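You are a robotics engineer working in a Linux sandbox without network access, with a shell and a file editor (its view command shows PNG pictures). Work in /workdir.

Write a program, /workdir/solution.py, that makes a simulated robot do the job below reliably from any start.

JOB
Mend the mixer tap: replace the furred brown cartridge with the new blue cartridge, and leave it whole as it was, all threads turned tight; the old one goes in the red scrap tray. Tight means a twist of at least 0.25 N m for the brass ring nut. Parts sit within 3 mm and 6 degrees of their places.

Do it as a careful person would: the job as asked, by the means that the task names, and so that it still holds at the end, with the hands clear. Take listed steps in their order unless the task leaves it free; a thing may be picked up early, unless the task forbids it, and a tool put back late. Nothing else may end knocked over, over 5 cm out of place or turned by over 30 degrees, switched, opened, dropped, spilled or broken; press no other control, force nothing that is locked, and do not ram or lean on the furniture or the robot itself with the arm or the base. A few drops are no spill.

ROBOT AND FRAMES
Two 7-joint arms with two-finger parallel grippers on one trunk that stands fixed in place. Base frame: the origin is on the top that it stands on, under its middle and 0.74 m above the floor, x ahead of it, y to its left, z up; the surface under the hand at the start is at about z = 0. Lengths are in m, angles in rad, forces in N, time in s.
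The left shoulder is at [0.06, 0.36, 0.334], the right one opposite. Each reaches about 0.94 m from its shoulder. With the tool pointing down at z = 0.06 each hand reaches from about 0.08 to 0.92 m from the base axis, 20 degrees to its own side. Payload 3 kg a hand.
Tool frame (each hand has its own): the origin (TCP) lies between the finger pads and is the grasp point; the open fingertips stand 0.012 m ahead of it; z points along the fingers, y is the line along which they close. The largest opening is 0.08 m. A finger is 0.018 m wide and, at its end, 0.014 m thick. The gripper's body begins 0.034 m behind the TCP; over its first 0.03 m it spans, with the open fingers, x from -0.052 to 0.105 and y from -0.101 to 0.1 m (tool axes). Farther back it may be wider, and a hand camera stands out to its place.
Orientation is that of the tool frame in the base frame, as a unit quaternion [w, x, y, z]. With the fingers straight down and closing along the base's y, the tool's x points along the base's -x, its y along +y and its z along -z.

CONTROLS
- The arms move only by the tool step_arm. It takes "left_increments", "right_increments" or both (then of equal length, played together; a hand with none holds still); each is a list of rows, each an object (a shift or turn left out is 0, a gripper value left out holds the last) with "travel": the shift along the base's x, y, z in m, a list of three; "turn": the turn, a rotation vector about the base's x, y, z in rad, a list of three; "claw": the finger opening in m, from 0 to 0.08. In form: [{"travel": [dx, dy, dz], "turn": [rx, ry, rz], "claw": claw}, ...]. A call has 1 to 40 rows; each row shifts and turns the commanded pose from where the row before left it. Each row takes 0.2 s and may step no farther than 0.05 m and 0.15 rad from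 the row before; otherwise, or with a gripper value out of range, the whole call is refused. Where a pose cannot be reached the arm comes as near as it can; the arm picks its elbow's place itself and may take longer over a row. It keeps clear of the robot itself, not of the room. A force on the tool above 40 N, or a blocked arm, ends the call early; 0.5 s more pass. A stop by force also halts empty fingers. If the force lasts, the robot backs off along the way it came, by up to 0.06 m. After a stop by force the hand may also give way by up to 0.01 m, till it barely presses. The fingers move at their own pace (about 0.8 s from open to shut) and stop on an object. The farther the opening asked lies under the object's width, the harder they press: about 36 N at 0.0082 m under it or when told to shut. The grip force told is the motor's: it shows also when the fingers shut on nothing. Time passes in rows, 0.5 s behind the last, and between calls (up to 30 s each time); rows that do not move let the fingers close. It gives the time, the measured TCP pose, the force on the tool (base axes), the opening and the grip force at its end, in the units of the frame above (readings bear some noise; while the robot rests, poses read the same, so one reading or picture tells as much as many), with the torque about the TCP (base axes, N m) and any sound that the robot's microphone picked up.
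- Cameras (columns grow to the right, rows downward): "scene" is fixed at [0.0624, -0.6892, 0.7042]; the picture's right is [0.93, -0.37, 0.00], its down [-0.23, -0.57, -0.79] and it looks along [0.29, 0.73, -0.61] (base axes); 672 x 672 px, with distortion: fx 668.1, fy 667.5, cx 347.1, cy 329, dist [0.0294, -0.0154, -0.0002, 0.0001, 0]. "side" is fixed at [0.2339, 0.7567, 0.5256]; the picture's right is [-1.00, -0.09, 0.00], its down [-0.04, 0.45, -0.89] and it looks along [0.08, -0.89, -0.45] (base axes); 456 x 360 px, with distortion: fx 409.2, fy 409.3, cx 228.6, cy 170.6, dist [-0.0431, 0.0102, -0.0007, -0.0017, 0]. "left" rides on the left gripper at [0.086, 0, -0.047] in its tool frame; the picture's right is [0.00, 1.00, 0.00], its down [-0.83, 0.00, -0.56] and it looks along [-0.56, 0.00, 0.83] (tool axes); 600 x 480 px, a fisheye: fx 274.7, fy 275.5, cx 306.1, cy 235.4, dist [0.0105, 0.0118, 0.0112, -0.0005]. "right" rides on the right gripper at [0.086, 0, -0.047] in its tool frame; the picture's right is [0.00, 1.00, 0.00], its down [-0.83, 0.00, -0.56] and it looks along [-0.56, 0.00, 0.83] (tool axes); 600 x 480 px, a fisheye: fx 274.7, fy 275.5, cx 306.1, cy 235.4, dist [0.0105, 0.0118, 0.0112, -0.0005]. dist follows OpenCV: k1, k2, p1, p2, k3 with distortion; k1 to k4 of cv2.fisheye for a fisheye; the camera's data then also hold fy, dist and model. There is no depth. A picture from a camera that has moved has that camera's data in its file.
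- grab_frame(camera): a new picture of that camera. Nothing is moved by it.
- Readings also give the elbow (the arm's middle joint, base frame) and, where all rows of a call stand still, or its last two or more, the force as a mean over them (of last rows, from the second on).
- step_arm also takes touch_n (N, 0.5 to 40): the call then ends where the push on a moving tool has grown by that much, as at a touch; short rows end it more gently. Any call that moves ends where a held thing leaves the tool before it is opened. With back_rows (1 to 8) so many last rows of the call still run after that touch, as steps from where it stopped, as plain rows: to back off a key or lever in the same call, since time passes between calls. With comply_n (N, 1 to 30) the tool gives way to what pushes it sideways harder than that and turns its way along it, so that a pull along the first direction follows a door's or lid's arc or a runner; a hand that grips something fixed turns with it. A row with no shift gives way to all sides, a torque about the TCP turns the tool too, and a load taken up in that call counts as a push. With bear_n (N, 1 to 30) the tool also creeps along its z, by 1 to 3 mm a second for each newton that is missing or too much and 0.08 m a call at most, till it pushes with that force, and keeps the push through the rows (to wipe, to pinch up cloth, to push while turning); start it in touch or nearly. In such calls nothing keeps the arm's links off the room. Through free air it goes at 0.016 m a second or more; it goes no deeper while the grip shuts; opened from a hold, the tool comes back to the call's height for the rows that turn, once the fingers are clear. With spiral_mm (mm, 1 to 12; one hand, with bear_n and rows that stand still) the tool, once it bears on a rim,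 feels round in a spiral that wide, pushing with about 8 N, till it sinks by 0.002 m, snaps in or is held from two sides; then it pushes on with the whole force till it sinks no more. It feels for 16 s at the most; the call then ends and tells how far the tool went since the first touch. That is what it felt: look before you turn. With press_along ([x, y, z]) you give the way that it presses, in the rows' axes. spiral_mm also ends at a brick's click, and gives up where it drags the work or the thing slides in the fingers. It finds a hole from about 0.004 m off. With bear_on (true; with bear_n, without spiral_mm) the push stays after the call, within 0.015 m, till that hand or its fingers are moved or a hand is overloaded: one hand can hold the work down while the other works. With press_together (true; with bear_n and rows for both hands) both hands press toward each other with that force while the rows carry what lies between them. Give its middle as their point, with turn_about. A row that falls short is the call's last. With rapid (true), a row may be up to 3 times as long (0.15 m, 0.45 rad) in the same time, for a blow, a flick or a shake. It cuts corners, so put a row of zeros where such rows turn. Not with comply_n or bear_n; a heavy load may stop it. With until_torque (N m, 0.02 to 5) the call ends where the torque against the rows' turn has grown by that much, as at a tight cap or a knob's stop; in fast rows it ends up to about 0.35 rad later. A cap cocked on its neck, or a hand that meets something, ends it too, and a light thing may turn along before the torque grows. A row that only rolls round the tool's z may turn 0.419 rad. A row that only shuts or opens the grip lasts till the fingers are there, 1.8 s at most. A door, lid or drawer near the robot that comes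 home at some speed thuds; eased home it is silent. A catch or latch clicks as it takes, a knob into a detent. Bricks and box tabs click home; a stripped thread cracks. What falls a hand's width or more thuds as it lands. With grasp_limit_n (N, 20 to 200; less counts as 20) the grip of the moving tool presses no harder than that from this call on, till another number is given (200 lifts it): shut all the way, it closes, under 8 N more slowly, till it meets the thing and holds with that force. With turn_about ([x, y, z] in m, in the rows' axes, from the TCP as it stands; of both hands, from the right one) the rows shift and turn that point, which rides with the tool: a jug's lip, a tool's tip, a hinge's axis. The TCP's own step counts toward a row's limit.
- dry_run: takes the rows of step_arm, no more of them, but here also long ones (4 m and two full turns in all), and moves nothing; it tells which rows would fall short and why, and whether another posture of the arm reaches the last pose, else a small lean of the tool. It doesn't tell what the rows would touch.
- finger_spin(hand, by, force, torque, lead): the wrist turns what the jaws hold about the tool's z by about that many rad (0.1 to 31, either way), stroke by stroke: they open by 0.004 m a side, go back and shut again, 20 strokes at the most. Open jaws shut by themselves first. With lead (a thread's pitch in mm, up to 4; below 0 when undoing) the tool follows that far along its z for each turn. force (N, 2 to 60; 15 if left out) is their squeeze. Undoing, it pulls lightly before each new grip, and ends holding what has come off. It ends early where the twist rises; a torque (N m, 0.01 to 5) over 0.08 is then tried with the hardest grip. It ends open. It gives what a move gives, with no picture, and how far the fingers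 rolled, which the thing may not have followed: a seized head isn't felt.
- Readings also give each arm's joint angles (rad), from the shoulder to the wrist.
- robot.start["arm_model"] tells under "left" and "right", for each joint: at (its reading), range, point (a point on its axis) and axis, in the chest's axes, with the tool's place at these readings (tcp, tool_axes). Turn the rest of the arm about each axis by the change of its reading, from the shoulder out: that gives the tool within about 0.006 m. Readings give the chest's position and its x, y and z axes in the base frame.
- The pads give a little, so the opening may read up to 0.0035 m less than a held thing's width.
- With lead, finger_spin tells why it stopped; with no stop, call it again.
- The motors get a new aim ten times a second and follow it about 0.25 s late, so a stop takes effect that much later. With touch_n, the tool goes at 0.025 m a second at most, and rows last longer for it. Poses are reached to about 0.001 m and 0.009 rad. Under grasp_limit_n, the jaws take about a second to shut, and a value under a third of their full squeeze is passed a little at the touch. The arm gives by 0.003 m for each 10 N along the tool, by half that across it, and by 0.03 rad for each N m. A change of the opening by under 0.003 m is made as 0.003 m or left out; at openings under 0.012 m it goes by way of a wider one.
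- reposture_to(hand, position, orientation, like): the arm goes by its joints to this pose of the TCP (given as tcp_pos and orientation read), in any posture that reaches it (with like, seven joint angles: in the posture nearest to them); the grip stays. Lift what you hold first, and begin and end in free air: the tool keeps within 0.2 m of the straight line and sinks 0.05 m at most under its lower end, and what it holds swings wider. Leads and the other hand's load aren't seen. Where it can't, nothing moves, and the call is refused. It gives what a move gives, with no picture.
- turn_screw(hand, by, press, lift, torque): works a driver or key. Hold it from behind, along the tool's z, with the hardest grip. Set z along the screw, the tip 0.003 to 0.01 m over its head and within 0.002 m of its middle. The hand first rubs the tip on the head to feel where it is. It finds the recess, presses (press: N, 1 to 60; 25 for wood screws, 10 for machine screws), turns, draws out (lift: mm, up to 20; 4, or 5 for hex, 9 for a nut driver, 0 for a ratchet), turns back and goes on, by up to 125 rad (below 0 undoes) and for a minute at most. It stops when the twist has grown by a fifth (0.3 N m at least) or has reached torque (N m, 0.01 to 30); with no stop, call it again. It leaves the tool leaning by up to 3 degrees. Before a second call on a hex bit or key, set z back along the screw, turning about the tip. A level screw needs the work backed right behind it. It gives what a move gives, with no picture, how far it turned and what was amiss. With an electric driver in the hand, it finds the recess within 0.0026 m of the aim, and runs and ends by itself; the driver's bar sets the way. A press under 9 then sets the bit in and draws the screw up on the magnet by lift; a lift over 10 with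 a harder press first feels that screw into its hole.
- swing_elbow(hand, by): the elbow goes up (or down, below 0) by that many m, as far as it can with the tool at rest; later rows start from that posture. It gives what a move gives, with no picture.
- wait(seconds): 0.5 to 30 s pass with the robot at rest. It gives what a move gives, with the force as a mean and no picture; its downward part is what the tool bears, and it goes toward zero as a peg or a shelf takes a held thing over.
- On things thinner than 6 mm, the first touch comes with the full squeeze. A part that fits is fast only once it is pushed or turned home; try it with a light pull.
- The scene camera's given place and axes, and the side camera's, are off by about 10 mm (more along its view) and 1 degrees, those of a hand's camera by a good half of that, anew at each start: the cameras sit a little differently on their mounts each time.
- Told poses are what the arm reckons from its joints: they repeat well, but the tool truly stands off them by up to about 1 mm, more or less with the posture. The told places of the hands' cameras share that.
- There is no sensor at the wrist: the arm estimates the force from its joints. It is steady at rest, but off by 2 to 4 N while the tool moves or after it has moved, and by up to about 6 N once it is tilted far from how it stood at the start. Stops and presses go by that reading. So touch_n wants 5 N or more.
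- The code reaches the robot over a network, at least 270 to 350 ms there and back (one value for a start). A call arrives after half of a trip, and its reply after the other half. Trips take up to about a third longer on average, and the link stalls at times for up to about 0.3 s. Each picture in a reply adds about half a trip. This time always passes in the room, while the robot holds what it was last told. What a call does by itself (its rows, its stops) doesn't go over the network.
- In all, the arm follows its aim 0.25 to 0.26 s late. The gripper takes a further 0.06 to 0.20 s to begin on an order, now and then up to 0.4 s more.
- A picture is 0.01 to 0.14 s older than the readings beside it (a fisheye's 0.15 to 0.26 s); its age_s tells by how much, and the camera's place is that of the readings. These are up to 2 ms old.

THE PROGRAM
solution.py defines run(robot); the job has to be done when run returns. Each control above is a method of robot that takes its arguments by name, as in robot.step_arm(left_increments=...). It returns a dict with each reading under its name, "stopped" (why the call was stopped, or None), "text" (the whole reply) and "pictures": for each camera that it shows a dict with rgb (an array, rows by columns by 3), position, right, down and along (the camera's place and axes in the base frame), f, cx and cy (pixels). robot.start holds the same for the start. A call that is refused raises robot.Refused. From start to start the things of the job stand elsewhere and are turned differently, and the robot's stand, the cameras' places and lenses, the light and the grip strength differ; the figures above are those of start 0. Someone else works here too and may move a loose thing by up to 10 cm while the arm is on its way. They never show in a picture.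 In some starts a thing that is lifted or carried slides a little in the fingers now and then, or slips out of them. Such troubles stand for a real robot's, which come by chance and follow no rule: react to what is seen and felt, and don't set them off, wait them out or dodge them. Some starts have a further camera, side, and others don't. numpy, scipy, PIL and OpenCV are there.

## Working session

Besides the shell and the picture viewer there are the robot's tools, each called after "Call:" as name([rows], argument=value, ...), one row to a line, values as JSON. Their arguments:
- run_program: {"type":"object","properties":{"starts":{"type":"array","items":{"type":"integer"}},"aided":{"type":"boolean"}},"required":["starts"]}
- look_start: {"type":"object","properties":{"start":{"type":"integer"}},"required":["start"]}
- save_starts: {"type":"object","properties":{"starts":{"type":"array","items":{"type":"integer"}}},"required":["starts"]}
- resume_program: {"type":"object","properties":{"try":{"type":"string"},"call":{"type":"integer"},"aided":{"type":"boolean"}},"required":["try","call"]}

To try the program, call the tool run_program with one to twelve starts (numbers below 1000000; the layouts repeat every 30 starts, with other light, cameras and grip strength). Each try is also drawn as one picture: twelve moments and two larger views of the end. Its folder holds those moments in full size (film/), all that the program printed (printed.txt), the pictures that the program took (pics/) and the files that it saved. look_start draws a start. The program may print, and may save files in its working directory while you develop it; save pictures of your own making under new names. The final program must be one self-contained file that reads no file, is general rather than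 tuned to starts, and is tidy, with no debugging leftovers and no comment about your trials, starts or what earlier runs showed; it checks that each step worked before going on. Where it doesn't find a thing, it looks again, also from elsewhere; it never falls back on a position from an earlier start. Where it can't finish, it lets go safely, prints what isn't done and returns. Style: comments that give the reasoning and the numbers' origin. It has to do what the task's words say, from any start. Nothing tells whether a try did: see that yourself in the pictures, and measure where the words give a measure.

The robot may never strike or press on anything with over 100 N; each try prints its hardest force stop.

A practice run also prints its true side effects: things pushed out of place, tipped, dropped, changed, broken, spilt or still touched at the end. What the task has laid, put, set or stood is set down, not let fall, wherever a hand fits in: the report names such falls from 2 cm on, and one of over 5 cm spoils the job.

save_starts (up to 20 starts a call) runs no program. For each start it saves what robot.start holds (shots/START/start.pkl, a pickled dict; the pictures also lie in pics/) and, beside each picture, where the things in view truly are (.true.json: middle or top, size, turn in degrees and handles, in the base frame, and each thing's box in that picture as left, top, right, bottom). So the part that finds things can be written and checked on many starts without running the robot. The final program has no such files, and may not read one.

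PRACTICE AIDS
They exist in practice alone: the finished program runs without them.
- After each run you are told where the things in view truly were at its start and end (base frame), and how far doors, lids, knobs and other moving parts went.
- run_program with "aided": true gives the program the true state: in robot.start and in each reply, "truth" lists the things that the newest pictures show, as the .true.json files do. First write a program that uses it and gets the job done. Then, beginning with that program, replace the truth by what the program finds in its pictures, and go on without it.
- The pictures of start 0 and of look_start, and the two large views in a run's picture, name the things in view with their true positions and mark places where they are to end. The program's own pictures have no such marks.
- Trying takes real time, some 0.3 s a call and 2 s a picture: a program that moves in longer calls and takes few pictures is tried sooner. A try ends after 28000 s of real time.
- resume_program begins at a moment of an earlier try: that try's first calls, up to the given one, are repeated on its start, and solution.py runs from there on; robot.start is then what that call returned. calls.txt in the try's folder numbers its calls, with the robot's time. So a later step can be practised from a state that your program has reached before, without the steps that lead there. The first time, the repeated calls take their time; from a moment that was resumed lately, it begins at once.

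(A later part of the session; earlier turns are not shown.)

```bash
cd /workdir/dev; cat src/p6*.py src/p7*.py
```

```text
# --------------------------------------------------------------------------------------------
# One arm
# --------------------------------------------------------------------------------------------

class Trouble(Exception):
    """A step didn't work; it may be tried again after a new look."""


class Lost(Exception):
    """Trying again has not helped, so the job can't be finished."""


FINGERS_DOWN = frame(turn=(np.pi, 0, 0))  # tool z down, tool x along the base's x


def tool_at(place, yaw, tilt=0.0):
    """A tool pose with its camera toward yaw; a tilt above 0 raises the camera's side."""
    return upright(*place, yaw) @ FINGERS_DOWN @ frame(turn=(0, tilt, 0))


def lean_and_yaw(pose):
    """Splits a tool's orientation into a yaw with the fingers down and the lean after it."""
    axis = np.cross(-UP, pose[:3, 2])
    size = np.linalg.norm(axis)
    lean = axis / (size + 1e-12) * np.arctan2(size, -pose[2, 2])
    return lean, heading(Rotation.from_rotvec(-lean).apply(pose[:3, 0]))


class Arm:
    # The wrist's roll, counted from where the camera faces the shoulder. The last joint's range
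    # is 164 degrees either way from 45; 30 are kept for what the elbow's own moves take of it.
    ROLL_MIDDLE, ROLL_SPAN = 45 * DEG, 134 * DEG

    def __init__(self, robot, side):
        self.robot, self.side = robot, side
        self.outward = 1 if side == 'left' else -1
        self.shoulder = np.array([0.06, 0.36 * self.outward, 0.334])
        self.mount = np.zeros(6)
        self.holding = None  # the width of what the fingers hold
        self.sounds = ''
        self.fell_short = False
        self.note(robot.start)
        self.aim = self.pose  # the commanded pose, from which all rows count

    def note(self, reply):
        self.reply = reply
        w, *xyz = reply[self.side + '_orientation']
        self.pose = frame(reply[self.side + '_tcp_pos'], Rotation.from_quat([*xyz, w]).as_rotvec())
        self.place = self.pose[:3, 3]
        self.opening = reply[self.side + '_width']
        self.force = np.array(reply[self.side + '_force'])
        self.twist = reply[self.side + '_torque'][2]
        self.sounds += ' '.join(line for line in reply['text'].splitlines() if 'heard' in line)

    def look(self):
        picture = self.robot.grab_frame(camera=self.side)['pictures'][self.side]
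        return View(picture, self.place, self.opening, self.mount)

    def middle_yaw(self, place):
        """The tool's yaw at this place with the last joint in the middle of its range."""
        return heading(self.shoulder - place) - self.outward * self.ROLL_MIDDLE

    def roll(self, pose):
        return wrap(lean_and_yaw(pose)[1] - self.middle_yaw(pose[:3, 3]))

    def reaches(self, pose):
        """The wrist, 0.21 m behind the TCP, has to keep off both arms' feet and within this one's length."""
        wrist = pose[:3, 3] - 0.21 * pose[:3, 2]
        return (0.285 < apart(wrist, self.shoulder) < 0.775 and apart(pose[:3, 3], self.shoulder) > 0.19
                and apart(wrist, self.shoulder * (1, -1, 1)) > 0.22 and abs(self.roll(pose)) < self.ROLL_SPAN)

    def can_go(self, *goals):
        """Whether the robot itself finds this way in reach and clear of its other arm."""
        reply = self.robot.dry_run(**{self.side + '_increments': self.rows(goals, 0.1, 0.35)})
        return 'fall short' not in reply['text']

    def play(self, rows, **options):
        """Runs rows of step_arm. Returns whether a touch, a force or a twist ended them early."""
        for first in range(0, len(rows), 40):
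            batch = rows[first:first + 40]
            self.note(self.robot.step_arm(**{self.side + '_increments': batch}, **options))
            self.fell_short = 'out of reach' in self.reply['text']
            if self.reply['stopped'] or self.fell_short or 'bear_n' in options:
                self.aim = self.pose  # the robot has taken a new aim about here
            else:
                for row in batch:
                    place = self.aim[:3, 3] + row.get('travel', 0)
                    self.aim = frame(turn=row.get('turn', (0, 0, 0))) @ self.aim
                    self.aim[:3, 3] = place
            if self.holding is not None and self.opening < self.holding / 2:
                self.holding = None
                raise Trouble('the part slipped out of the fingers')
            if self.reply['stopped']:
                return True
            if self.fell_short:
                break
        return False

    def rows(self, goals, pace, turn_pace=0.14):
        """Rows from the aim through the goals; the wrist never rolls across its stops."""
        rows, now = [], self.aim
        for goal in goals:
            ends = [(pose[:3, 3], lean_and_yaw(pose)[0], self.roll(pose)) for pose in (now, goal)]
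            shift, leaning, rolling = (b - a for a, b in zip(*ends))
            rolling += wrap(self.middle_yaw(ends[1][0]) - self.middle_yaw(ends[0][0]))
            yaw = lean_and_yaw(now)[1]
            count = int(max(np.linalg.norm(shift) / pace, (np.linalg.norm(leaning) + abs(rolling)) / turn_pace)) + 1
            for share in np.arange(1, count + 1) / count:
                pose = frame(turn=ends[0][1] + share * leaning) @ tool_at((0, 0, 0), yaw + share * rolling)
                turn = Rotation.from_matrix(pose[:3, :3] @ now[:3, :3].T).as_rotvec()
                rows.append({'travel': (shift / count).tolist(), 'turn': turn.tolist()})
                now = pose
            now = goal
        return rows

    def move(self, *goals, opening=None):
        """Through free air, by way of all the goals: 0.2 m/s empty and 0.125 m/s with a part."""
        rows = self.rows(goals, 0.04 if self.holding is None else 0.025)
        if opening is not None:
            rows[0]['claw'] = opening
        if self.play(rows):
            raise Trouble('the hand met something on its way')
        if self.fell_short and np.linalg.norm(self.place - goals[-1][:3, 3]) > 0.02:
            raise Trouble('a pose was out of reach')
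        # Readings scatter by 0.4 mm round the true aim, so they correct the reckoned one by a share.
        off = inverse(self.aim) @ self.pose
        share = 0.35 if np.linalg.norm(off[:3, 3]) < 1.5 * MM else 1.0
        self.aim = self.aim @ frame(share * off[:3, 3], share * Rotation.from_matrix(off[:3, :3]).as_rotvec())

    def settle(self, goal):
        """Moves there, and again while more than the arm's usual scatter is left."""
        for _ in range(4):
            self.move(goal)
            off = inverse(goal) @ self.pose
            if np.linalg.norm(off[:3, 3]) < 0.7 * MM and Rotation.from_matrix(off[:3, :3]).magnitude() < 0.01:
                return
        if self.fell_short:
            raise Trouble('a pose was out of reach')

    def feel(self, shift, push=8.0, pace=4 * MM):
        """Moves slowly by the shift, or till something resists. Returns whether something did.

        The force is told 2 to 4 N off in motion, so a stop counts only if it comes twice at one spot.
        """
        goal, way = self.aim[:3, 3] + shift, np.array(shift) / np.linalg.norm(shift)
        for attempt in range(8):
            before, aim = self.place, self.aim
            rest = (goal - aim[:3, 3]) @ way
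            count = int(abs(rest) / pace) + 1
            if not self.play([{'travel': (way * rest / count).tolist()}] * count, touch_n=push):
                return False
            self.aim = shifted(aim, way * ((self.place - aim[:3, 3]) @ way))  # it stays on the rows' line
            if attempt and (self.place - before) @ way < 1 * MM:
                break
        return True

    def press(self, force, rows=({},) * 7, lift=0.0, **options):
        """Pushes straight down with that force through the rows, then takes the push off and lifts."""
        self.play(list(rows), bear_n=force, press_along=[0, 0, -1], **options)
        self.play([{'travel': [0, 0, 0.3 * MM * force + lift]}])  # the arm gives by 3 mm for each 10 N
        self.aim = self.pose

    def spin(self, angle, **options):
        """Rolls the wrist by that angle, anticlockwise as seen from above."""
        count = int(abs(angle) / 0.35) + 1
        return self.play([{'turn': (-self.aim[:3, 2] * angle / count).tolist()}] * count, **options)

    def grip(self, width):
        """Shuts the fingers on something of that width; the pads give by up to 3.5 mm."""
        self.play([{'claw': 0.0}, {}, {}])
        if not -4 * MM < self.opening - width < 4 * MM:
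            raise Trouble(f'the fingers shut to {self.opening / MM:.0f} mm, not to {width / MM:.0f} mm')
        self.holding = width

    def open(self, opening):
        self.holding = None
        self.play([{'claw': min(opening, 0.08)}, {}])


# --------------------------------------------------------------------------------------------
# Getting about, and keeping track of where things are
# --------------------------------------------------------------------------------------------

CRUISE = 0.25    # at this TCP height a held cartridge's foot passes 15 mm over the fitted lever
STANDOFF = 0.05  # from where the last look before a grip is taken
SEEN = 0.28      # a part's edges agree by 0.35 to 0.55 where it is


def finger_points(opening):
    """Points (tool frame) on the fingers, which thicken toward their roots."""
    return np.vstack([grid(np.array([-0.009, 0.009]), side * (opening / 2 + np.array([0, thick])), z).reshape(-1, 3)
                      for side in (-1, 1) for thick, z in ((0.014, 0.012), (0.018, -0.005), (0.03, -0.02))])


# Points (tool frame) on the palm, the camera and the wrist.
HAND = np.vstack([grid(np.linspace(-0.052, 0.04, 7), np.linspace(-0.1, 0.1, 14), z).reshape(-1, 3) for z in (-0.034, -0.09)]
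                 + [grid(np.linspace(0.055, 0.105, 4), np.linspace(-0.025, 0.025, 4), z).reshape(-1, 3) for z in (-0.034, -0.07)]
                 + [radius * toward(angle) + z * UP for angle in np.arange(0, 360, 20) * DEG
                    for radius, z in ((0.055, -0.14), (0.09, -0.21), (0.07, -0.27))])


class Scout:
    """The right arm does all the work: it reaches the tap and both trays. The left keeps away."""

    def __init__(self, robot):
        self.arm, self.idle_arm = Arm(robot, 'right'), Arm(robot, 'left')
        self.tap = self.pattern = self.table = self.tray = None
        self.lying = {}   # the last known pose of each loose part
        self.held = None  # the held part's pose in the tool frame

    def route(self, goal):
        """Up to the cruising height, across, and down to the goal."""
        return [shifted(pose, UP * max(CRUISE - pose[2, 3], 0)) for pose in (self.arm.aim, goal)] + [goal]

    def travel(self, goal, opening=None):
        up, *onward = self.route(goal)
        self.arm.move(up)
        self.arm.move(*onward, opening=opening)

    def first_possible(self, tools):
        """The first of these tool poses that the arm can get to, or None."""
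        refused = []
        for tool in filter(self.arm.reaches, tools):
            if not any(np.allclose(tool, other, atol=0.2) and apart(tool[:3, 3], other[:3, 3]) < 0.025 for other in refused):
                if self.arm.can_go(*self.route(tool @ frame(-STANDOFF * UP)), tool):
                    return tool
                refused.append(tool)
        return None

    def crowding(self, tool, opening, but=None):
        """How badly the hand would stand in the way of things there; 0 if it is clear of all."""
        hand = carry(tool, HAND)
        points = np.vstack([hand, carry(tool, finger_points(opening))])
        things = [(part.shape, pose) for part, pose in self.lying.items() if part is not but]
        things += [(SLAB, self.tap), (BODY if but in self.lying and self.on_tap(self.lying[but]) else WHOLE_TAP, self.tap)]
        count = 0
        for shape, pose in things:
            inside = carry(inverse(pose), points)
            count += shape.contains(inside, 8 * MM).any() and 1 + 2 * shape.contains(inside, 1 * MM).any()
        # The leaflet leans back by 20 degrees, which leaves room above its foot.
        room = self.table.room(points) + 0.25 * points[:, 2]
        floor = np.where(self.table.free(hand) > 0.01, 0.004, 0.028)  # the trays' rims are 25 mm high
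        return count + 100 * max(0.015 - room.min(), 0) + 300 * max((floor - hand[:, 2]).max(), 0)

    def is_clear(self, tool):
        return self.table is None or self.crowding(tool, 0.08) == 0

    def look_from(self, place, yaw=np.pi):
        """A picture from that place with the camera toward yaw, or from as near as the arm gets."""
        changes = sorted(((shift, turn) for shift in level_spread(240, 20) for turn in np.arange(-90, 91, 30) * DEG),
                         key=lambda change: np.linalg.norm(change[0]) + 0.06 * abs(change[1]))
        tool = self.first_possible(filter(self.is_clear, (tool_at(place + shift, yaw + turn) for shift, turn in changes)))
        if tool is None:
            raise Trouble('there is no place to look from')
        self.travel(tool, 0.08 if self.held is None else None)
        return self.arm.look()

    def look_over(self, spot):
        return self.look_from(np.array([spot[0], spot[1], CRUISE]))

    def look_round(self, spot):
        """Up to four close pictures of the spot, from all sides and about 35 degrees off the vertical."""
        views = []
        for way in self.arm.middle_yaw(spot) + np.array([-135, -45, 45, 135]) * DEG:
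            tools = (tool_at(spot + aside * toward(way) - CAMERA[0, 3] * toward(way + turn) + height * UP, way + turn)
                     for aside, height in ((0.125, 0.10), (0.09, 0.08), (0.125, 0.15), (0.07, 0.11), (0.125, 0.23))
                     for turn in np.array([0, -20, 20, -40, 40]) * DEG)
            tool = self.first_possible(filter(self.is_clear, tools))
            if tool is not None:
                self.travel(tool, 0.08)
                views.append(self.arm.look())
        return views or [self.look_over(spot)]

    # ---- the first look round ----

    def survey(self):
        """Finds the tap, the red tray and the new cartridge before anything is taken apart."""
        aside = np.array([0.24, 0.88, 0.42])
        self.idle_arm.move(tool_at(aside, self.idle_arm.middle_yaw(aside)))
        views = [self.look_from(np.array([0.36, -0.27, 0.40]))]
        for x, y in ((0.30, 0.05), (0.24, -0.05), (0.38, 0.12), (0.30, 0.0)):
            views.append(self.look_from(np.array([x, y, 0.40])))
            if self.measure_tap(spot_tap(views[-1]), views):
                break
        else:
            raise Trouble('the tap was not found')
        self.tray = self.table.red_tray(views[0])
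        spots = [spot for view in views[1:] for spot in blue_spots(view, self.table.grey) if self.table.room(spot) > 0]
        self.search(NEW, spots[0] if spots else self.tap[:3, 3] * (1, 1, 0))

    def measure_tap(self, guesses, views):
        """Six more views from round the slab fix the camera's mount, the tap's pose and its pattern."""
        if not guesses:
            return False
        middle = carry(guesses[0], np.array([0.04, 0, 0]))
        places = [middle + 0.055 * toward(k * 144 * DEG) + UP * (0.25, 0.31)[k % 2] for k in range(6)]
        close = [self.look_from(place, self.arm.middle_yaw(place) + (46 * k - 115) * DEG) for k, place in enumerate(places)]
        if calibrate(close, guesses[0]) > 0.6 * MM:
            self.arm.mount[:] = 0
            return False
        fits = [fit_slab(close, fit_slab(close, guess, 8)[0], 3) for guess in guesses]
        tap, slab = max(fits, key=lambda fit: fit[1] + rate(close, DOME.shape, fit[0] @ frame(DOME.seat * UP)))
        log('tap', tap[:2, 3], heading(tap[:3, 0]) / DEG, slab, self.arm.mount * 1000)
        if slab < 0.22:
            return False
        views += close
        self.tap, self.pattern = tap, np.median([speckle_map(view, tap) for view in close], 0)
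        self.table = Table(views, tap)
        return True

    # ---- the tap and the tray ----

    def seat(self, part):
        return self.tap @ upright(0, 0, part.seat, part.key or 0.0)

    def on_tap(self, pose):
        return apart(pose[:3, 3], self.tap[:3, 3]) < 0.03 and pose[2, 3] > 0.1

    def see_tap(self, view):
        """Updates the tap's pose from this view, or else from farther up. Returns whether all is as it was."""
        tap = tracked = track_tap(view, self.tap, self.pattern)
        for x, y in ((0, 0), (-0.06, 0.06), (0.06, -0.06)):
            if tap is None:
                view = self.look_from(self.tap[:3, 3] + (x, y, 0.38))
                poses = (track_tap(view, guess, self.pattern) for guess in [self.tap] + spot_tap(view))
                tap = next((pose for pose in poses if pose is not None), None)
        if tap is None:
            raise Trouble('the tap is out of sight')
        change, self.tap = inverse(self.tap) @ tap, tap
        return tracked is not None and np.linalg.norm(change[:3, 3]) < 3 * MM and abs(heading(change[:3, 0])) < 0.05

    def see_tray(self):
        """Finds the red tray anew, looking first where it was. Returns the picture."""
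        spots = [] if self.tray is None else [self.tray, self.tray + (0.05, 0.05, 0)]
        for x, y, _ in spots + self.sweep(self.tap[:3, 3]):
            view = self.look_from(np.array([x, y, 0.32]))
            tray = self.table.red_tray(view)
            if tray is not None:
                self.tray = tray
                return view
        raise Trouble('the red tray was not found')

    # ---- loose parts ----

    def screens(self):
        return [(BODY, self.tap), (SLAB, self.tap)]

    def sweep(self, near):
        """Spots that cover the table top, the nearest first."""
        spots = grid(np.arange(0.17, 0.7, 0.18), np.arange(-0.63, 0.5, 0.18), 0).reshape(-1, 3)
        return sorted(spots[self.table.room(spots) > -0.04], key=lambda spot: apart(spot, near))

    def see_part(self, part, view, drag=8):
        """Updates a loose part's pose from this view. Returns whether it still is about where it was."""
        pose, agreement = find_near(view, part, self.lying[part], self.screens(), drag)
        log('see', part.name, round(agreement, 2), pose=pose, part=part)
        if agreement > SEEN:
            self.lying[part] = pose
        return agreement > SEEN

    def see_held(self, part, view):
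        held, agreement = find_held(view, part, self.held)
        log('held', part.name, round(agreement, 2), pose=view.tool @ held, part=part)
        if agreement > SEEN / 2:  # the fingers hide some of it, and there is no doubt that it is there
            self.held = held

    def candidates(self, part, views, around, reach):
        """For each way that the part can rest, its best pose within reach and the agreement; best first."""
        others = [carry(pose, other.middle) for other, pose in self.lying.items() if other is not part]

        def allowed(points):
            gaps = [np.hypot(*(points - other)[:, :2].T) for other in others + [self.tap[:3, 3]]]
            return (self.table.room(points) > 0) & (np.min(gaps, 0) > 0.03)

        fits = []
        for rest in part.rests:
            trials = list(resting_trials(part, rest, around, reach, self.tap, allowed))
            guesses = [guess for view in views for guess in best_guesses(view, part, trials, self.screens(), 8 // len(views))
                       if right_colour(views, part, guess, self.table.grey)]
            fits.append(best_fit(views, part, guesses, (3 * MM, 3 * MM, 2 * MM, 0.03, 0.03, 0.05), behind=self.screens()))
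        log('candidates', part.name, [(round(fit[1], 2), fit[0] is not None and carry(fit[0], part.middle).round(3)) for fit in fits])
        return sorted(fits, key=lambda fit: -fit[1])

    def examine(self, part, spot):
        """Looks at the spot from all sides. If the part is there, notes its pose and returns True."""
        views = self.look_round(spot)
        if spot[2] > 0.1:
            trials = list(perched_trials(part, self.tap))
            guesses = [guess for view in views for guess in best_guesses(view, part, trials, self.screens(), 2)]
            pose, agreement = best_fit(views, part, guesses, (3 * MM,) * 3 + (0.08,) * 3, behind=self.screens())
        else:
            pose, agreement = self.candidates(part, views, spot, 0)[0]
        log('examine', part.name, len(views), round(agreement, 2), pose=pose, part=part)
        if agreement < SEEN:
            return False
        self.lying[part] = self.with_lug(views, pose) if part is NEW and pose[2, 2] > 0.7 else pose
        return True

    def with_lug(self, views, pose):
        """The square stem tells the cartridge's turn only to a quarter; the lug tells the rest."""
        quarters = [pose @ upright(0, 0, 0, k * np.pi / 2) for k in range(4)]
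        if self.on_tap(pose) and pose[2, 3] < NEW.seat + 0.012:  # that deep, the lug is in its slot
            return max(quarters, key=lambda quarter: quarter[:3, 0] @ self.seat(NEW)[:3, 0])
        # It shows with 0.4 and more, a bare wall with about 0; a side that wasn't seen lies between.
        contrasts = [lug_contrast(views, quarter, self.table.grey) for quarter in quarters]
        pose = quarters[np.argmax([0.2 if contrast is None else contrast for contrast in contrasts])]
        log('lug', [c and round(float(c), 2) for c in contrasts], pose=pose, part=NEW)
        return pose

    def search(self, part, near):
        """Finds a part whose place is in doubt: on the tap, round where it last was, then anywhere."""
        self.lying.pop(part, None)
        if near[2] > 0.1 and apart(near, self.tap[:3, 3]) < 0.06:
            self.see_tap(self.look_over(self.tap[:3, 3]))
            if self.examine(part, carry(self.seat(part), part.middle)):
                return
        for spot in [near] + self.sweep(near):
            tried = []
            for pose, agreement in self.candidates(part, [self.look_over(spot)], spot, 0.12):
                if agreement > 0.8 * SEEN and all(apart(carry(pose, part.middle), other) > 0.02 for other in tried):
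                    tried.append(carry(pose, part.middle))
                    if self.examine(part, tried[-1]):
                        return
        raise Lost(f'the {part.name} was not found')
```

```bash
cd /workdir/dev; cat src/p8*.py
```

```text
# --------------------------------------------------------------------------------------------
# The job
# --------------------------------------------------------------------------------------------

PITCH = 1.5 * MM    # of the nut's thread, which is 3.3 turns long
STROKE = 216 * DEG  # of the wrist, about the middle of its range
TILTS = np.arange(-35, 61, 5) * DEG  # beyond these the camera or the palm would meet the table


def usual_tilt(part):
    """The red tray stands so near the shoulder that only a tilted hand gets into it."""
    return 22 * DEG if part is OLD else 0.0


def skew(part, held):
    """By how much the axis of a part held like this differs from that in its usual grip."""
    return float(np.arccos(np.clip(held[:3, 2] @ tool_at((0, 0, 0), 0, usual_tilt(part))[2, :3], -1, 1)))


class Job(Scout):

    # ---- taking and leaving ----

    def lower_round(self, part, tool, pose):
        """Brings the open fingers from the standoff round the part at that pose and shuts them."""
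        self.arm.settle(tool @ frame(-0.035 * UP))
        if self.arm.feel(0.035 * tool[:3, 2], push=10):
            raise Trouble(f'the fingers met something at the {part.name}')
        self.arm.grip(part.width)
        self.held = inverse(tool) @ pose

    def release(self, part, opening=None):
        self.lying[part], self.held = self.arm.pose @ self.held, None
        self.arm.open(opening or part.opening)

    def grasps(self, part, pose):
        """Tool poses whose fingers close across the part's axis and keep off the rest of it."""
        standing = pose[2, 2] > 0.7
        if abs(pose[2, 2]) < 0.7:
            yaws = heading(pose[:3, 2]) + np.array([0, np.pi])
        elif part is LEVER:  # upside down, it has to be turned about the length of its arm
            yaws = heading(pose[:3, 0]) + np.array([0, np.pi]) + (0 if standing else np.pi / 2)
        else:
            yaws = heading(pose[:3, 0]) + np.arange(0, 360, 10) * DEG
        points, place = carry(pose, part.points), carry(pose, (part.grip if standing else part.low_grip) * UP)
        for tool in (tool_at(place, yaw, tilt) for yaw in yaws for tilt in TILTS):
            for back in np.arange(0, 9) * MM:  # a shallower grip, till palm and fingertips are clear
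                shallow = tool @ frame(-back * UP)
                x, y, z = carry(inverse(shallow), points).T
                fouled = part is LEVER and ((abs(y) > 0.02) & (abs(x) < 0.0105) & (z < 0.0135)).any()
                floor = points[:, 2].min() + 2 * MM
                if not fouled and z.min() > -0.031 and carry(shallow, finger_points(0))[:, 2].min() > floor:
                    yield shallow
                    break

    def best_grasp(self, part):
        """The grip that is nearest to the usual one and leaves the hand room."""
        pose = self.lying[part]

        def cost(tool):
            total = 3 * skew(part, inverse(tool) @ pose) + 5 * self.crowding(tool, part.opening, but=part)
            if part in (NEW, LEVER) and pose[2, 2] > 0.7:  # the camera should see the lug or arm
                on_tap = self.seat(part) @ inverse(pose) @ tool
                return total + 0.5 * abs(lean_and_yaw(inverse(pose) @ tool)[1]) + 10 * (not self.arm.reaches(on_tap))
            return total + 0.2 * abs(wrap(lean_and_yaw(tool)[1] - np.pi))

        tool = self.first_possible(sorted(filter(self.arm.reaches, self.grasps(part, pose)), key=cost))
        if tool is None:
            raise Trouble(f'the {part.name} is out of reach')
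        log('grasp', round(cost(tool), 2), 'skew', round(skew(part, inverse(tool) @ pose) / DEG))
        return tool

    def pick_up(self, part):
        """Grips a loose part. A last look from close by shows whether it has been moved meanwhile."""
        tool = inverse(self.lying[part]) @ self.best_grasp(part)
        self.travel(self.lying[part] @ tool @ frame(-STANDOFF * UP), part.opening)
        before = self.lying[part]
        if not self.see_part(part, self.arm.look()):
            raise Trouble(f'the {part.name} is no longer where it was')
        pose = self.lying[part]
        tool = before @ tool
        middle = carry(before, part.middle)
        yaw = heading((pose[:3, :3] @ before[:3, :3].T)[:, 0])
        self.lower_round(part, shifted(turned(tool, yaw * UP, middle), carry(pose, part.middle) - middle), pose)
        del self.lying[part]
        if self.on_tap(pose):
            self.draw_up(part)

    def fetch(self, part, in_doubt):
        """Ends with a loose part in its usual grip. A fallen one is stood up a quarter turn at a time."""
        for _ in range(5):
            middle = carry(self.lying[part], part.middle)
            if in_doubt or not self.see_part(part, self.look_over(middle)):
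                self.search(part, middle)
            pose = self.lying[part]
            if part is NUT and self.on_tap(pose) and pose[2, 3] < NUT.seat + 0.008:
                del self.lying[NUT]
                return self.unscrew(at_least=0)
            self.pick_up(part)
            if skew(part, self.held) < 35 * DEG and pose[2, 2] > 0.7:
                return
            self.park(part)
            in_doubt = True
        raise Trouble(f'the {part.name} does not stand up')

    def parking(self, part):
        """The spot on the bare top that leaves the most room for the hand, in easy reach."""
        spots = Table.PLANE[::2, ::2].reshape(-1, 3)

        def distance(point):
            return np.hypot(*(spots - point)[:, :2].T)

        gaps = [1.6 * self.table.free(spots)]
        gaps += [distance(carry(self.tap, np.array([x, 0, 0]))) - 0.05 for x in (0, 0.09, 0.17)]
        gaps += [distance(carry(pose, np.array([x, 0, 0]))) for other, pose in self.lying.items()
                 for x in ((0, 0.07) if other is LEVER else (0,))]
        if self.tray is not None:
            gaps.append(1.6 * (distance(self.tray) - 0.08))
        score = (3 * np.minimum(np.min(gaps, 0), 0.11) + 2 * np.minimum(self.table.room(spots), 0.13)
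                 - 0.1 * distance(self.tap[:3, 3]))
        handy = ((abs(distance(self.arm.shoulder) - 0.5) < 0.18) & (distance(self.idle_arm.shoulder) > 0.3)
                 & (spots[:, 0] > 0.24))
        return spots[handy][score[handy].argmax()]

    def placing(self, part, spot):
        """The tool's pose that stands the held part on the spot, or else lays it on its side."""
        axis, options = self.held[:3, 2], []
        level = np.arctan2(-axis[0], -axis[2])  # the tilt at which the part is upright
        for tilt in TILTS + (level + 2.5 * DEG) % (5 * DEG) - 2.5 * DEG:
            tool = tool_at((0, 0, 0), 0, tilt)
            pose = tool @ self.held
            lowest = carry(pose, part.points)[:, 2].min()
            fall = max(lowest + 2 * MM - carry(tool, np.vstack([HAND, finger_points(part.opening)]))[:, 2].min(), 0)
            tool = shifted(tool, (fall - lowest) * UP - pose[:3, 3] * (1, 1, 0))
            lean = np.arccos(np.clip(pose[2, 2], -1, 1))
            rights_itself = lean < (35 if part.width > 0.6 * part.points[:, 2].max() else 20) * DEG
            awkward = 3 * (lean if rights_itself else 1 + abs(lean - np.pi / 2)) + 100 * fall
            for yaw in np.arange(0, 360, 15) * DEG:
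                there = upright(*spot, yaw) @ tool
                if self.arm.reaches(there):
                    off_the_wood = part is LEVER and max(0.025 - self.table.free(carry(there @ self.held, part.points)).min(), 0)
                    options.append((awkward + 5 * self.crowding(there, part.opening) + 100 * off_the_wood
                                    + 0.2 * abs(yaw - np.pi), there))
        tool = self.first_possible(tool for _, tool in sorted(options, key=lambda option: option[0]))
        if tool is None:
            raise Trouble(f'there is no way to set the {part.name} down')
        log('placing', next(round(c, 2) for c, t in options if t is tool), 'lean', round(np.arccos(min((tool @ self.held)[2, 2], 1)) / DEG))
        return tool

    def set_down(self, part, spot):
        """Lowers the held part by feel till it bears on the spot, lets go and backs off."""
        tool = self.placing(part, spot)
        pose = tool @ self.held
        self.travel(shifted(tool, 0.035 * UP))
        self.see_held(part, self.arm.look())
        tool = pose @ inverse(self.held)
        self.arm.move(shifted(tool, 0.025 * UP))
        if not self.arm.feel(-0.04 * UP, push=7) or self.arm.place[2] > tool[2, 3] + 0.012:
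            self.table.mark_taken(spot)
            raise Trouble(f'the {part.name} did not come down on the bare top')
        self.release(part)
        if pose[2, 2] > 0.8:
            self.lying[part] = upright(*self.lying[part][:2, 3], spot[2], heading(pose[:3, 0])) @ part.rests[0]
        if part is DOME:
            self.shake_off(part)
        self.arm.move(self.arm.aim @ frame(-STANDOFF * UP))
        self.see_part(part, self.arm.look(), drag=15)

    def shake_off(self, part):
        """The thin dome can cling to a pad as the fingers open. A short lift shows it, a push frees it."""
        down, pose = self.arm.aim, self.lying[part]
        for _ in range(4):
            self.arm.move(shifted(down, 0.012 * UP))
            view = self.arm.look()
            shifts = spread((view.tool[:3, 0], -2, 2, 1), (view.tool[:3, 1], -14, 14, 1))
            left, lifted = (scan(view, part.shape, shifted(pose, rise * UP), shifts).max() for rise in (0, 0.012))
            log('shake', round(left, 2), round(lifted, 2))
            if left > lifted:
                return
            self.arm.move(down)
            self.arm.press(10)
            self.arm.play([{'claw': 0.0}, {}])
            self.arm.open(part.opening)

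    def park(self, part):
        self.set_down(part, self.parking(part))

    # ---- taking the tap apart ----

    def hover_over_tap(self, plan, opening=None):
        """Goes to the pose that plan gives for the tap as it stands. Returns the view from there."""
        for _ in range(4):
            self.travel(plan(), opening)
            view = self.arm.look()
            if self.see_tap(view):
                return view
        raise Trouble('the tap does not stay in place')

    def pull_off(self, part):
        """Grips a part that is pushed onto or into the tap and draws it straight up."""
        spins = (0, 180) if part is LEVER else sorted(range(-180, 180, 30), key=lambda spin: abs(spin + 60))
        grasp = self.first_possible(self.seat(part) @ tool_at(part.grip * UP, spin * DEG, usual_tilt(part)) for spin in spins)
        if grasp is None:
            raise Trouble(f'the {part.name} is out of reach')
        grasp = inverse(self.tap) @ grasp
        self.hover_over_tap(lambda: self.tap @ grasp @ frame(-STANDOFF * UP), part.opening)
        self.lower_round(part, self.tap @ grasp, self.seat(part))
        self.draw_up(part)

    def draw_up(self, part):
        """Lifts the held part clear of the tap's mouth, by no more force than a push fit takes."""
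        rise = part.mouth + 0.005 - (self.arm.pose @ self.held)[2, 3]
        if rise > 0 and self.arm.feel(rise * UP, push=25):
            self.release(part)
            raise Trouble(f'the {part.name} does not come off')

    def nut_grip(self, roll, rise=0.0):
        place = self.tap[:3, 3] + (NUT.seat + NUT.grip + 0.001 + rise) * UP  # 1 mm more keeps the palm off the stem
        return tool_at(place, self.arm.middle_yaw(place) + roll)

    def regrip_nut(self, roll, rise=0.0):
        """Lets go, rolls the wrist back and centres the open fingers on the nut."""
        self.release(NUT, NUT.width + 0.012)
        self.arm.spin(roll - self.arm.roll(self.arm.aim))
        self.arm.settle(self.nut_grip(roll, rise))

    def grip_nut(self):
        self.arm.grip(NUT.width)
        self.held = frame(NUT.grip * UP) @ FINGERS_DOWN
        del self.lying[NUT]

    def stroke(self, way, **options):
        """One stroke on the gripped nut: way 1 undoes, -1 does up. Returns the turns made."""
        before = self.arm.roll(self.arm.pose)
        self.arm.play([{'travel': [0, 0, way * PITCH * STROKE / (2 * np.pi)]}])  # the thread's rise, given in advance
        self.arm.spin(way * STROKE / 2 - self.arm.roll(self.arm.aim), **options)
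        return abs(self.arm.roll(self.arm.pose) - before) / (2 * np.pi)

    def unscrew(self, at_least=3.5):
        """Undoes the nut; after so many turns, a light pull after each stroke tells whether it is free."""
        self.hover_over_tap(lambda: shifted(self.nut_grip(-STROKE / 2), STANDOFF * UP), NUT.opening)
        self.lower_round(NUT, self.nut_grip(-STROKE / 2), self.seat(NUT))
        turns = 0.0
        for _ in range(12):
            turns += self.stroke(1)
            if turns > at_least and not self.arm.feel(0.01 * UP, push=7, pace=1.5 * MM):
                return self.draw_up(NUT)
            self.regrip_nut(-STROKE / 2, min(turns + 0.6, 3.3) * PITCH - 0.001)
            self.grip_nut()
        self.release(NUT)
        raise Trouble('the ring nut does not come off')

    def scrap(self, part):
        self.see_tray()
        out = (self.tray - self.arm.shoulder) * (1, 1, 0)
        distance = np.linalg.norm(out)
        self.set_down(part, self.tray + out / distance * np.clip(0.235 - distance, 0, 0.03) + 0.004 * UP)
        self.check_scrap()

    def check_scrap(self):
        """The tray's floor is 0.12 m square, so within 4.5 cm of its middle the cartridge is inside."""
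        view = self.see_tray()
        if not self.see_part(OLD, view) or apart(carry(self.lying[OLD], OLD.middle), self.tray) > 0.045:
            raise Trouble('the old cartridge is not in the red tray')

    # ---- putting it together ----

    def offer(self, part, height):
        """The tool's pose with the held part's foot at this height on the tap's axis."""
        pose = shifted(self.seat(part), (height - part.seat) * UP)
        tool = pose @ inverse(self.held)
        if part.key is None:  # any way round will do
            yaw = self.arm.middle_yaw(self.tap[:3, 3]) - 60 * DEG
            tool = pose @ upright(0, 0, 0, yaw - lean_and_yaw(tool)[1]) @ inverse(self.held)
        return tool

    def has_entered(self, part):
        return (self.arm.pose @ self.held)[2, 3] < (part.seat + part.mouth) / 2

    def insert(self, part):
        """Lowers the held part onto its seat by feel. It is measured in the fingers just before."""
        for attempt in range(3):
            self.see_held(part, self.hover_over_tap(lambda: self.offer(part, 0.195)))
            if skew(part, self.held) > 40 * DEG:
                break
            self.arm.settle(self.offer(part, part.mouth + 0.006))
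            view = self.arm.look()
            if not self.see_tap(view):
                continue
            self.see_held(part, view)
            self.arm.settle(self.offer(part, part.mouth + 0.003))
            self.arm.sounds = ''
            self.arm.feel(-(part.mouth - part.seat + 0.009) * UP, pace=2.5 * MM)
            log('foot', part.name, (self.arm.pose @ self.held)[2, 3] - part.seat)
            if attempt and not self.has_entered(part):
                self.coax(part)
            if self.has_entered(part):
                return
            self.draw_up(part)
        self.park(part)
        raise Trouble(f'the {part.name} does not go in')

    def coax(self, part):
        """Feels round for the mouth, or turns to and fro for the key, under a light push."""
        if (self.arm.pose @ self.held)[2, 3] > part.mouth - 0.004:
            self.arm.press(8, spiral_mm=3)
        if part.key is not None and not self.has_entered(part):
            step = 2.5 * DEG
            self.arm.press(6, [{'turn': [0, 0, way * step]} for way in [1] * 5 + [-1] * 10 + [1] * 5])
        self.arm.feel(-0.02 * UP, pace=2.5 * MM)
        log('coaxed', part.name, (self.arm.pose @ self.held)[2, 3] - part.seat)

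    def nut_is_tight(self):
        """Turns the nut on in small steps and reads the twist at rest, against that of the empty hand."""
        def twists(count):
            readings = []
            for _ in range(count):
                self.arm.spin(-0.05)
                readings.append(self.arm.twist)
            return np.array(readings)

        self.regrip_nut(0.5)
        idle = twists(5)
        self.grip_nut()
        loaded = twists(12)
        log('twist', idle, loaded)
        return np.sort(loaded)[-2] - np.median(idle) > 0.3  # the job asks for 0.25 N m

    def screw_down(self):
        turns = 0.0
        for _ in range(14):
            self.regrip_nut(STROKE / 2, max(3.3 - turns, 0) * PITCH / 2)
            self.grip_nut()
            made = self.stroke(-1, until_torque=0.45)
            turns += made
            log('turns', turns)
            if (turns > 2.8 or made < 0.15) and self.nut_is_tight():
                return
        self.release(NUT)
        raise Trouble('the ring nut does not get tight')

    def snap_home(self, part):
        """Presses a push fit home with the fingertips: a grip would loosen it again as it opens."""
        tips = part.seat + part.points[:, 2].max() + 0.012
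        above = tool_at(self.tap[:3, 3] + (tips + 0.012) * UP, lean_and_yaw(self.arm.aim)[1])
        self.arm.settle(above)
        self.arm.open(0.026 if part is DOME else 0.0)  # on the dome, the fingers straddle the stem
        for force in (28, 30, 30):  # the lever takes about 25 N, the dome 20
            self.arm.feel(-0.018 * UP, pace=2.5 * MM)
            self.arm.press(force, lift=0.022)  # briskly, as the side load would loosen it on a slow way off
            log('pressed', part.name, self.arm.place[2] - tips, self.arm.sounds)
            self.arm.move(above)
            if self.arm.sounds.rfind('snap') > self.arm.sounds.rfind('pop'):
                return
        raise Trouble(f'the {part.name} does not snap home')

    def fit(self, part):
        self.insert(part)
        if part is NUT:
            self.screw_down()
        else:
            self.arm.press(10)
        self.release(part)
        self.arm.move(self.arm.aim @ frame(-0.035 * UP))
        if part in (DOME, LEVER):
            self.snap_home(part)
        self.check_seat(part)
        del self.lying[part]

    def check_seat(self, part):
        view = self.hover_over_tap(lambda: shifted(self.arm.aim, (part.seat + part.grip + STANDOFF - self.arm.aim[2, 3]) * UP), 0.08)
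        rises = spread((UP, -4, 30, 0.5))
        scores = scan(view, part.shape, self.seat(part), rises, self.screens())
        log('seat', part.name, rises[scores.argmax(), 2], round(scores.max(), 2), pose=shifted(self.seat(part), rises[scores.argmax()]), part=part)
        if rises[scores.argmax(), 2] > 3 * MM or scores.max() < SEEN / 2:
            raise Trouble(f'the {part.name} does not sit in its place')

    # ---- the whole job ----

    def back_off(self, part):
        """After trouble: notes where a lost part was last, and gets the hand clear of things."""
        if self.arm.holding is not None:
            if self.on_tap(self.arm.pose @ self.held):
                self.draw_up(part)
            return
        if self.held is not None:
            self.lying[part], self.held = self.arm.pose @ self.held, None
        self.arm.open(max(part.opening, self.arm.opening))
        if self.arm.place[2] < CRUISE:
            self.arm.feel(-0.04 * self.arm.aim[:3, 2], push=20)

    def bring(self, part, deliver, in_doubt=False):
        """Takes the part from wherever it is and delivers it; after any trouble, begins with a new look."""
        for attempt in range(6):
            try:
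                if attempt:
                    self.back_off(part)
                if part in self.lying:
                    self.fetch(part, in_doubt or attempt > 0)
                elif self.held is None:
                    self.unscrew() if part is NUT else self.pull_off(part)
                return deliver(part)
            except Trouble as trouble:
                print(f'{part.name}: {trouble}')
                log('TROUBLE', trouble)
        raise Lost(f'the {part.name} could not be brought to its place')

    def mend(self):
        self.survey()
        for part in (LEVER, DOME, NUT):
            self.bring(part, self.park)
        self.bring(OLD, self.scrap)
        for part in (NEW, NUT, DOME, LEVER):
            self.bring(part, self.fit)
        try:
            self.check_scrap()
        except Trouble:
            self.bring(OLD, self.scrap, in_doubt=True)
```

```bash
cd /workdir/dev; cat devhook.py d5.py d7.py h.py build.sh ed.py; cat /tmp/m2.py
```

```text
# ---- development hooks (never part of the final file) ----
import pickle as _pk, sys as _sys, time as _time
TRUTH = {}
_count = [0]
TN = {LEVER: 'chrome lever', DOME: 'chrome dome', NUT: 'brass ring nut', OLD: 'furred brown cartridge', NEW: 'blue cartridge'}
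def _truth(rep):
    for t in rep.get('truth') or []: TRUTH[t['name']] = t
_last = [None]
def _look(self):
    rep = self.robot.grab_frame(camera=self.side); _truth(rep); _last[0] = {t['name']: t for t in rep.get('truth') or []}
    picture = rep['pictures'][self.side]
    f = _sys._getframe(1); names = []; part = ''
    while f.f_code.co_name not in ('mend', 'run', 'bring'):
        names.append(f.f_code.co_name); part = part or getattr(f.f_locals.get('part'), 'name', ''); f = f.f_back
    names = [n for n in names[::-1] if n not in ('look_from', '<listcomp>', '<lambda>')]
    name = '%03d_%s_%s' % (_count[0], '-'.join(names[-2:]), part.replace(' ', '')); _count[0] += 1
    d = {k: v for k, v in self.reply.items() if k not in ('pictures', 'arm_model')}
    d.update(pic=picture, truth=rep.get('truth'), hand=self.side, mount=self.mount.copy())
    _pk.dump(d, open(name + '.pkl', 'wb'))
    with open('log.txt', 'a') as f: print('@', name, file=f)
    v = View(picture, self.place, self.opening, self.mount); v.name = name
    return v
Arm.look = _look
_note = Arm.note
def _note2(self, reply):
    _note(self, reply); _truth(reply)
    extra = [x for x in reply['text'].split('\n') if not x.startswith(('clock', 'left_', 'right_', 'chest', 'left joints allow', 'right joints allow'))]
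    lean, yaw = lean_and_yaw(self.pose)
    with open('log.txt', 'a') as f:
        f.write('[%.1f] %s p=%s yaw=%.1f lean=%s F=%s Tz=%.2f w=%.4f g=%.0f j7=%.2f %s\n' % (reply['clock'], self.side[0], self.place.round(4), yaw / DEG, (lean[:2] / DEG).round(1), self.force, self.twist, self.opening, reply[self.side + '_grip_force'], reply[self.side + '_joint angles'][6], ' | '.join(extra)[:220]))
Arm.note = _note2
def log(*a, pose=None, part=None):
    if pose is not None:
        a += ('at', carry(pose, part.middle).round(3), 'tilt %.0f' % (np.arccos(np.clip(pose[2, 2], -1, 1)) / DEG))
        t = (_last[0] or {}).get(TN[part])
        if t is not None:
            mid = part.middle if part not in (OLD, NEW) else np.array([0.0017, 0, 0.035])
            dy = wrap(heading(pose[:3, 0]) - t['yaw'] * DEG + (np.pi / 2 if part in (OLD, NEW) else 0)) / DEG
            a += ('ERR', ((carry(pose, mid) - t['centre']) * 1000).round(1), 'dyaw %.1f' % dy if part.key is not None else '', 'truetilt', t['tilt'])
    with open('log.txt', 'a') as f: print('#', *a, file=f)
np.set_printoptions(suppress=True, linewidth=200, precision=4)
def run(robot):
    job = Job(robot)
    try:
        job.mend(); print('finished', round(_time.process_time()))
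    except (Trouble, Lost) as e:
        import traceback
        print('GAVE UP', e, [f.name for f in traceback.extract_tb(e.__traceback__)], job.arm.place)
# fault injection: every part is let fall once, somewhere on its way
import traceback
def run(robot):
    job = Job(robot); arm = job.arm; rng = np.random.default_rng(int(1e4 * arm.place[0]) + SEED)
    left = dict(DROPS); travel = job.travel; now = [None]
    bring = job.bring
    def bring2(part, *a, **k):
        now[0] = part; return bring(part, *a, **k)
    job.bring = bring2
    def travel2(goal, opening=None):
        part = now[0]
        if arm.holding is not None and left.get(part, 0) > 0 and rng.random() < 0.5:
            left[part] -= 1
            up, over, _ = job.route(goal); u = rng.random()
            if u < 0.25 and arm.aim[2, 3] < 0.2: arm.move(shifted(arm.aim, rng.random() * (up[2, 3] - arm.aim[2, 3]) * UP))
            elif u < 0.75:
                arm.move(up); rows = arm.rows([over], 0.025); arm.play(rows[:max(1, int(len(rows) * rng.random()))])
            else: arm.move(up); arm.move(over, shifted(over, rng.random() * (goal[2, 3] - over[2, 3]) * UP))
            arm.play([{'claw': 0.08}, {}, {}, {}, {}, {}]); arm.holding = None
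            rep = robot.grab_frame(camera='right'); t = {x['name']: x for x in rep['truth']}.get(TN[part])
            print('DROP', part.name, arm.place.round(2), '->', t and (t['centre'], t['tilt'])); log('DROP', part.name)
            raise Trouble('injected')
        travel(goal, opening)
    job.travel = travel2
    try:
        job.mend(); print('finished', round(_time.process_time()))
    except (Trouble, Lost) as e:
        print('GAVE UP', e, [f.name for f in traceback.extract_tb(e.__traceback__)], job.arm.place)
SEED = 0
DROPS = {LEVER: 1, DOME: 1, NUT: 1, OLD: 1, NEW: 1}
"""dev helpers: load the sources and saved pictures"""
import pickle, glob, sys, os
SRC = os.path.dirname(os.path.abspath(__file__)) + '/src/'
for f in sorted(glob.glob(SRC + 'p*.py')): exec(compile(open(f).read(), f, 'exec'))
np.set_printoptions(suppress=True, linewidth=200, precision=4)
def load(f, mount, hand='right'):
    d = pickle.load(open(f, 'rb'))
    hand = d.get('hand', hand)
    v = View(d['pic'], d[hand + '_tcp_pos'], d[hand + '_width'], mount)
    v.truth = {t['name']: t for t in d['truth'] or []}; v.name = os.path.basename(f)[:-4]; v.d = d
    return v
def draw(v, items, scale=4, pad=15, box=None, text=''):
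    px = [v.outline(*it)[1] for it in items]
    allp = np.vstack(px)
    if box is None:
        c = (allp.min(0) + allp.max(0)) / 2; r = (allp.max(0) - allp.min(0)).max() / 2 + pad
    else: c, r = np.array(box[:2]), box[2]
    S = scale if scale > 20 else 600
    k = S / (2 * r)
    M = np.array([[k, 0, S / 2 - k * c[0]], [0, k, S / 2 - k * c[1]]])
    im = cv2.warpAffine(np.clip(v.rgb * min(2.5, 110 / v.rgb.mean()), 0, 255).astype(np.uint8)[:, :, ::-1], M, (S, S), flags=cv2.INTER_CUBIC)
    for p, col in zip(px, [(0, 255, 0), (255, 255, 0), (255, 0, 255), (0, 255, 255)] * 3):
        for q in p @ M[:, :2].T + M[:, 2]: cv2.circle(im, tuple(np.round(q * 4).astype(int)), 5, col, -1, cv2.LINE_AA, 2)
    cv2.putText(im, v.name + ' ' + text, (3, 14), 0, 0.5, (0, 255, 255), 1)
    return im
def sheet(ims, cols=3, out='/tmp/a.png'):
    h = max(i.shape[0] for i in ims); w = max(i.shape[1] for i in ims)
    M = np.zeros((-(-len(ims) // cols) * h, cols * w, 3), np.uint8)
    for k, im in enumerate(ims): M[k // cols * h:k // cols * h + im.shape[0], k % cols * w:k % cols * w + im.shape[1]] = im
    cv2.imwrite(out, M)
def log(*a): print('  #', *a)
TN = {LEVER: 'chrome lever', DOME: 'chrome dome', NUT: 'brass ring nut', OLD: 'furred brown cartridge', NEW: 'blue cartridge'}
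def ld(f):
    if not f.startswith('/'): f = sorted(glob.glob('/workdir/runs/' + f + '*.pkl'))[0]
    m = pickle.load(open(f, 'rb'))['mount']
    if int(f.split('/')[-2][:3]) <= 18: m[:3] += CAMERA[:3, :3].T @ (0, 0, -0.002)
    v = load(f, m); v.name = f.split('/')[-2].replace('start', '') + ' ' + v.name[:3]; v.file = f
    return v
def true_pose(v, part):
    t = v.truth.get(TN[part])
    if t is None: return None
    c = np.array(t['centre']); yaw = t['yaw'] * DEG
    if part in (NEW, OLD):
        yaw -= np.pi / 2
        return upright(*(c - 0.0017 * toward(yaw))[:2], c[2] - 0.035, yaw)
    if part is LEVER:
        R = upright(0, 0, 0, yaw) @ frame(turn=(0, t['tilt'] * DEG, 0))
        return frame(c - R[:3, :3] @ np.array([0.038, 0, 0.012])) @ R
    return upright(*c[:2], c[2] - t['size'][2] / 2, yaw)
def crop(v, shape, pose, S=600, pad=15):
    allp = v.outline(shape, pose)[1]
    c = (allp.min(0) + allp.max(0)) / 2; r = (allp.max(0) - allp.min(0)).max() / 2 + pad
    k = S / (2 * r); M = np.array([[k, 0, S / 2 - k * c[0]], [0, k, S / 2 - k * c[1]]])
    return cv2.warpAffine(np.clip(v.rgb * min(2.5, 110 / v.rgb.mean()), 0, 255).astype(np.uint8)[:, :, ::-1], M, (S, S), flags=cv2.INTER_CUBIC)
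#!/bin/sh
cd /workdir/dev; cat src/p*.py devhook.py $1 > ../solution.py; python -c "import ast;ast.parse(open('../solution.py').read())"
def sub(f, a, b, n=1):
    f = __import__('glob').glob('/workdir/dev/src/' + f + '*')[0]
    s = open(f).read(); assert s.count(a) >= 1, (f, a)
    assert n == 0 or s.count(a) == 1, ('many', f, a)
    open(f, 'w').write(s.replace(a, b))
import sys; sys.path.insert(0,'/workdir/dev')
from h import *
ims=[]
for pat in sys.argv[2:]:
  for f in sorted(glob.glob('/workdir/runs/'+pat+'*.pkl')):
    d = pickle.load(open(f,'rb')); im = d['pic']['rgb'][:,:,::-1].copy()
    cv2.putText(im, f.split('/')[-2]+' '+os.path.basename(f)[:-4], (3,14),0,0.5,(0,255,255),1); ims.append(im)
sheet(ims,int(sys.argv[1]))
```

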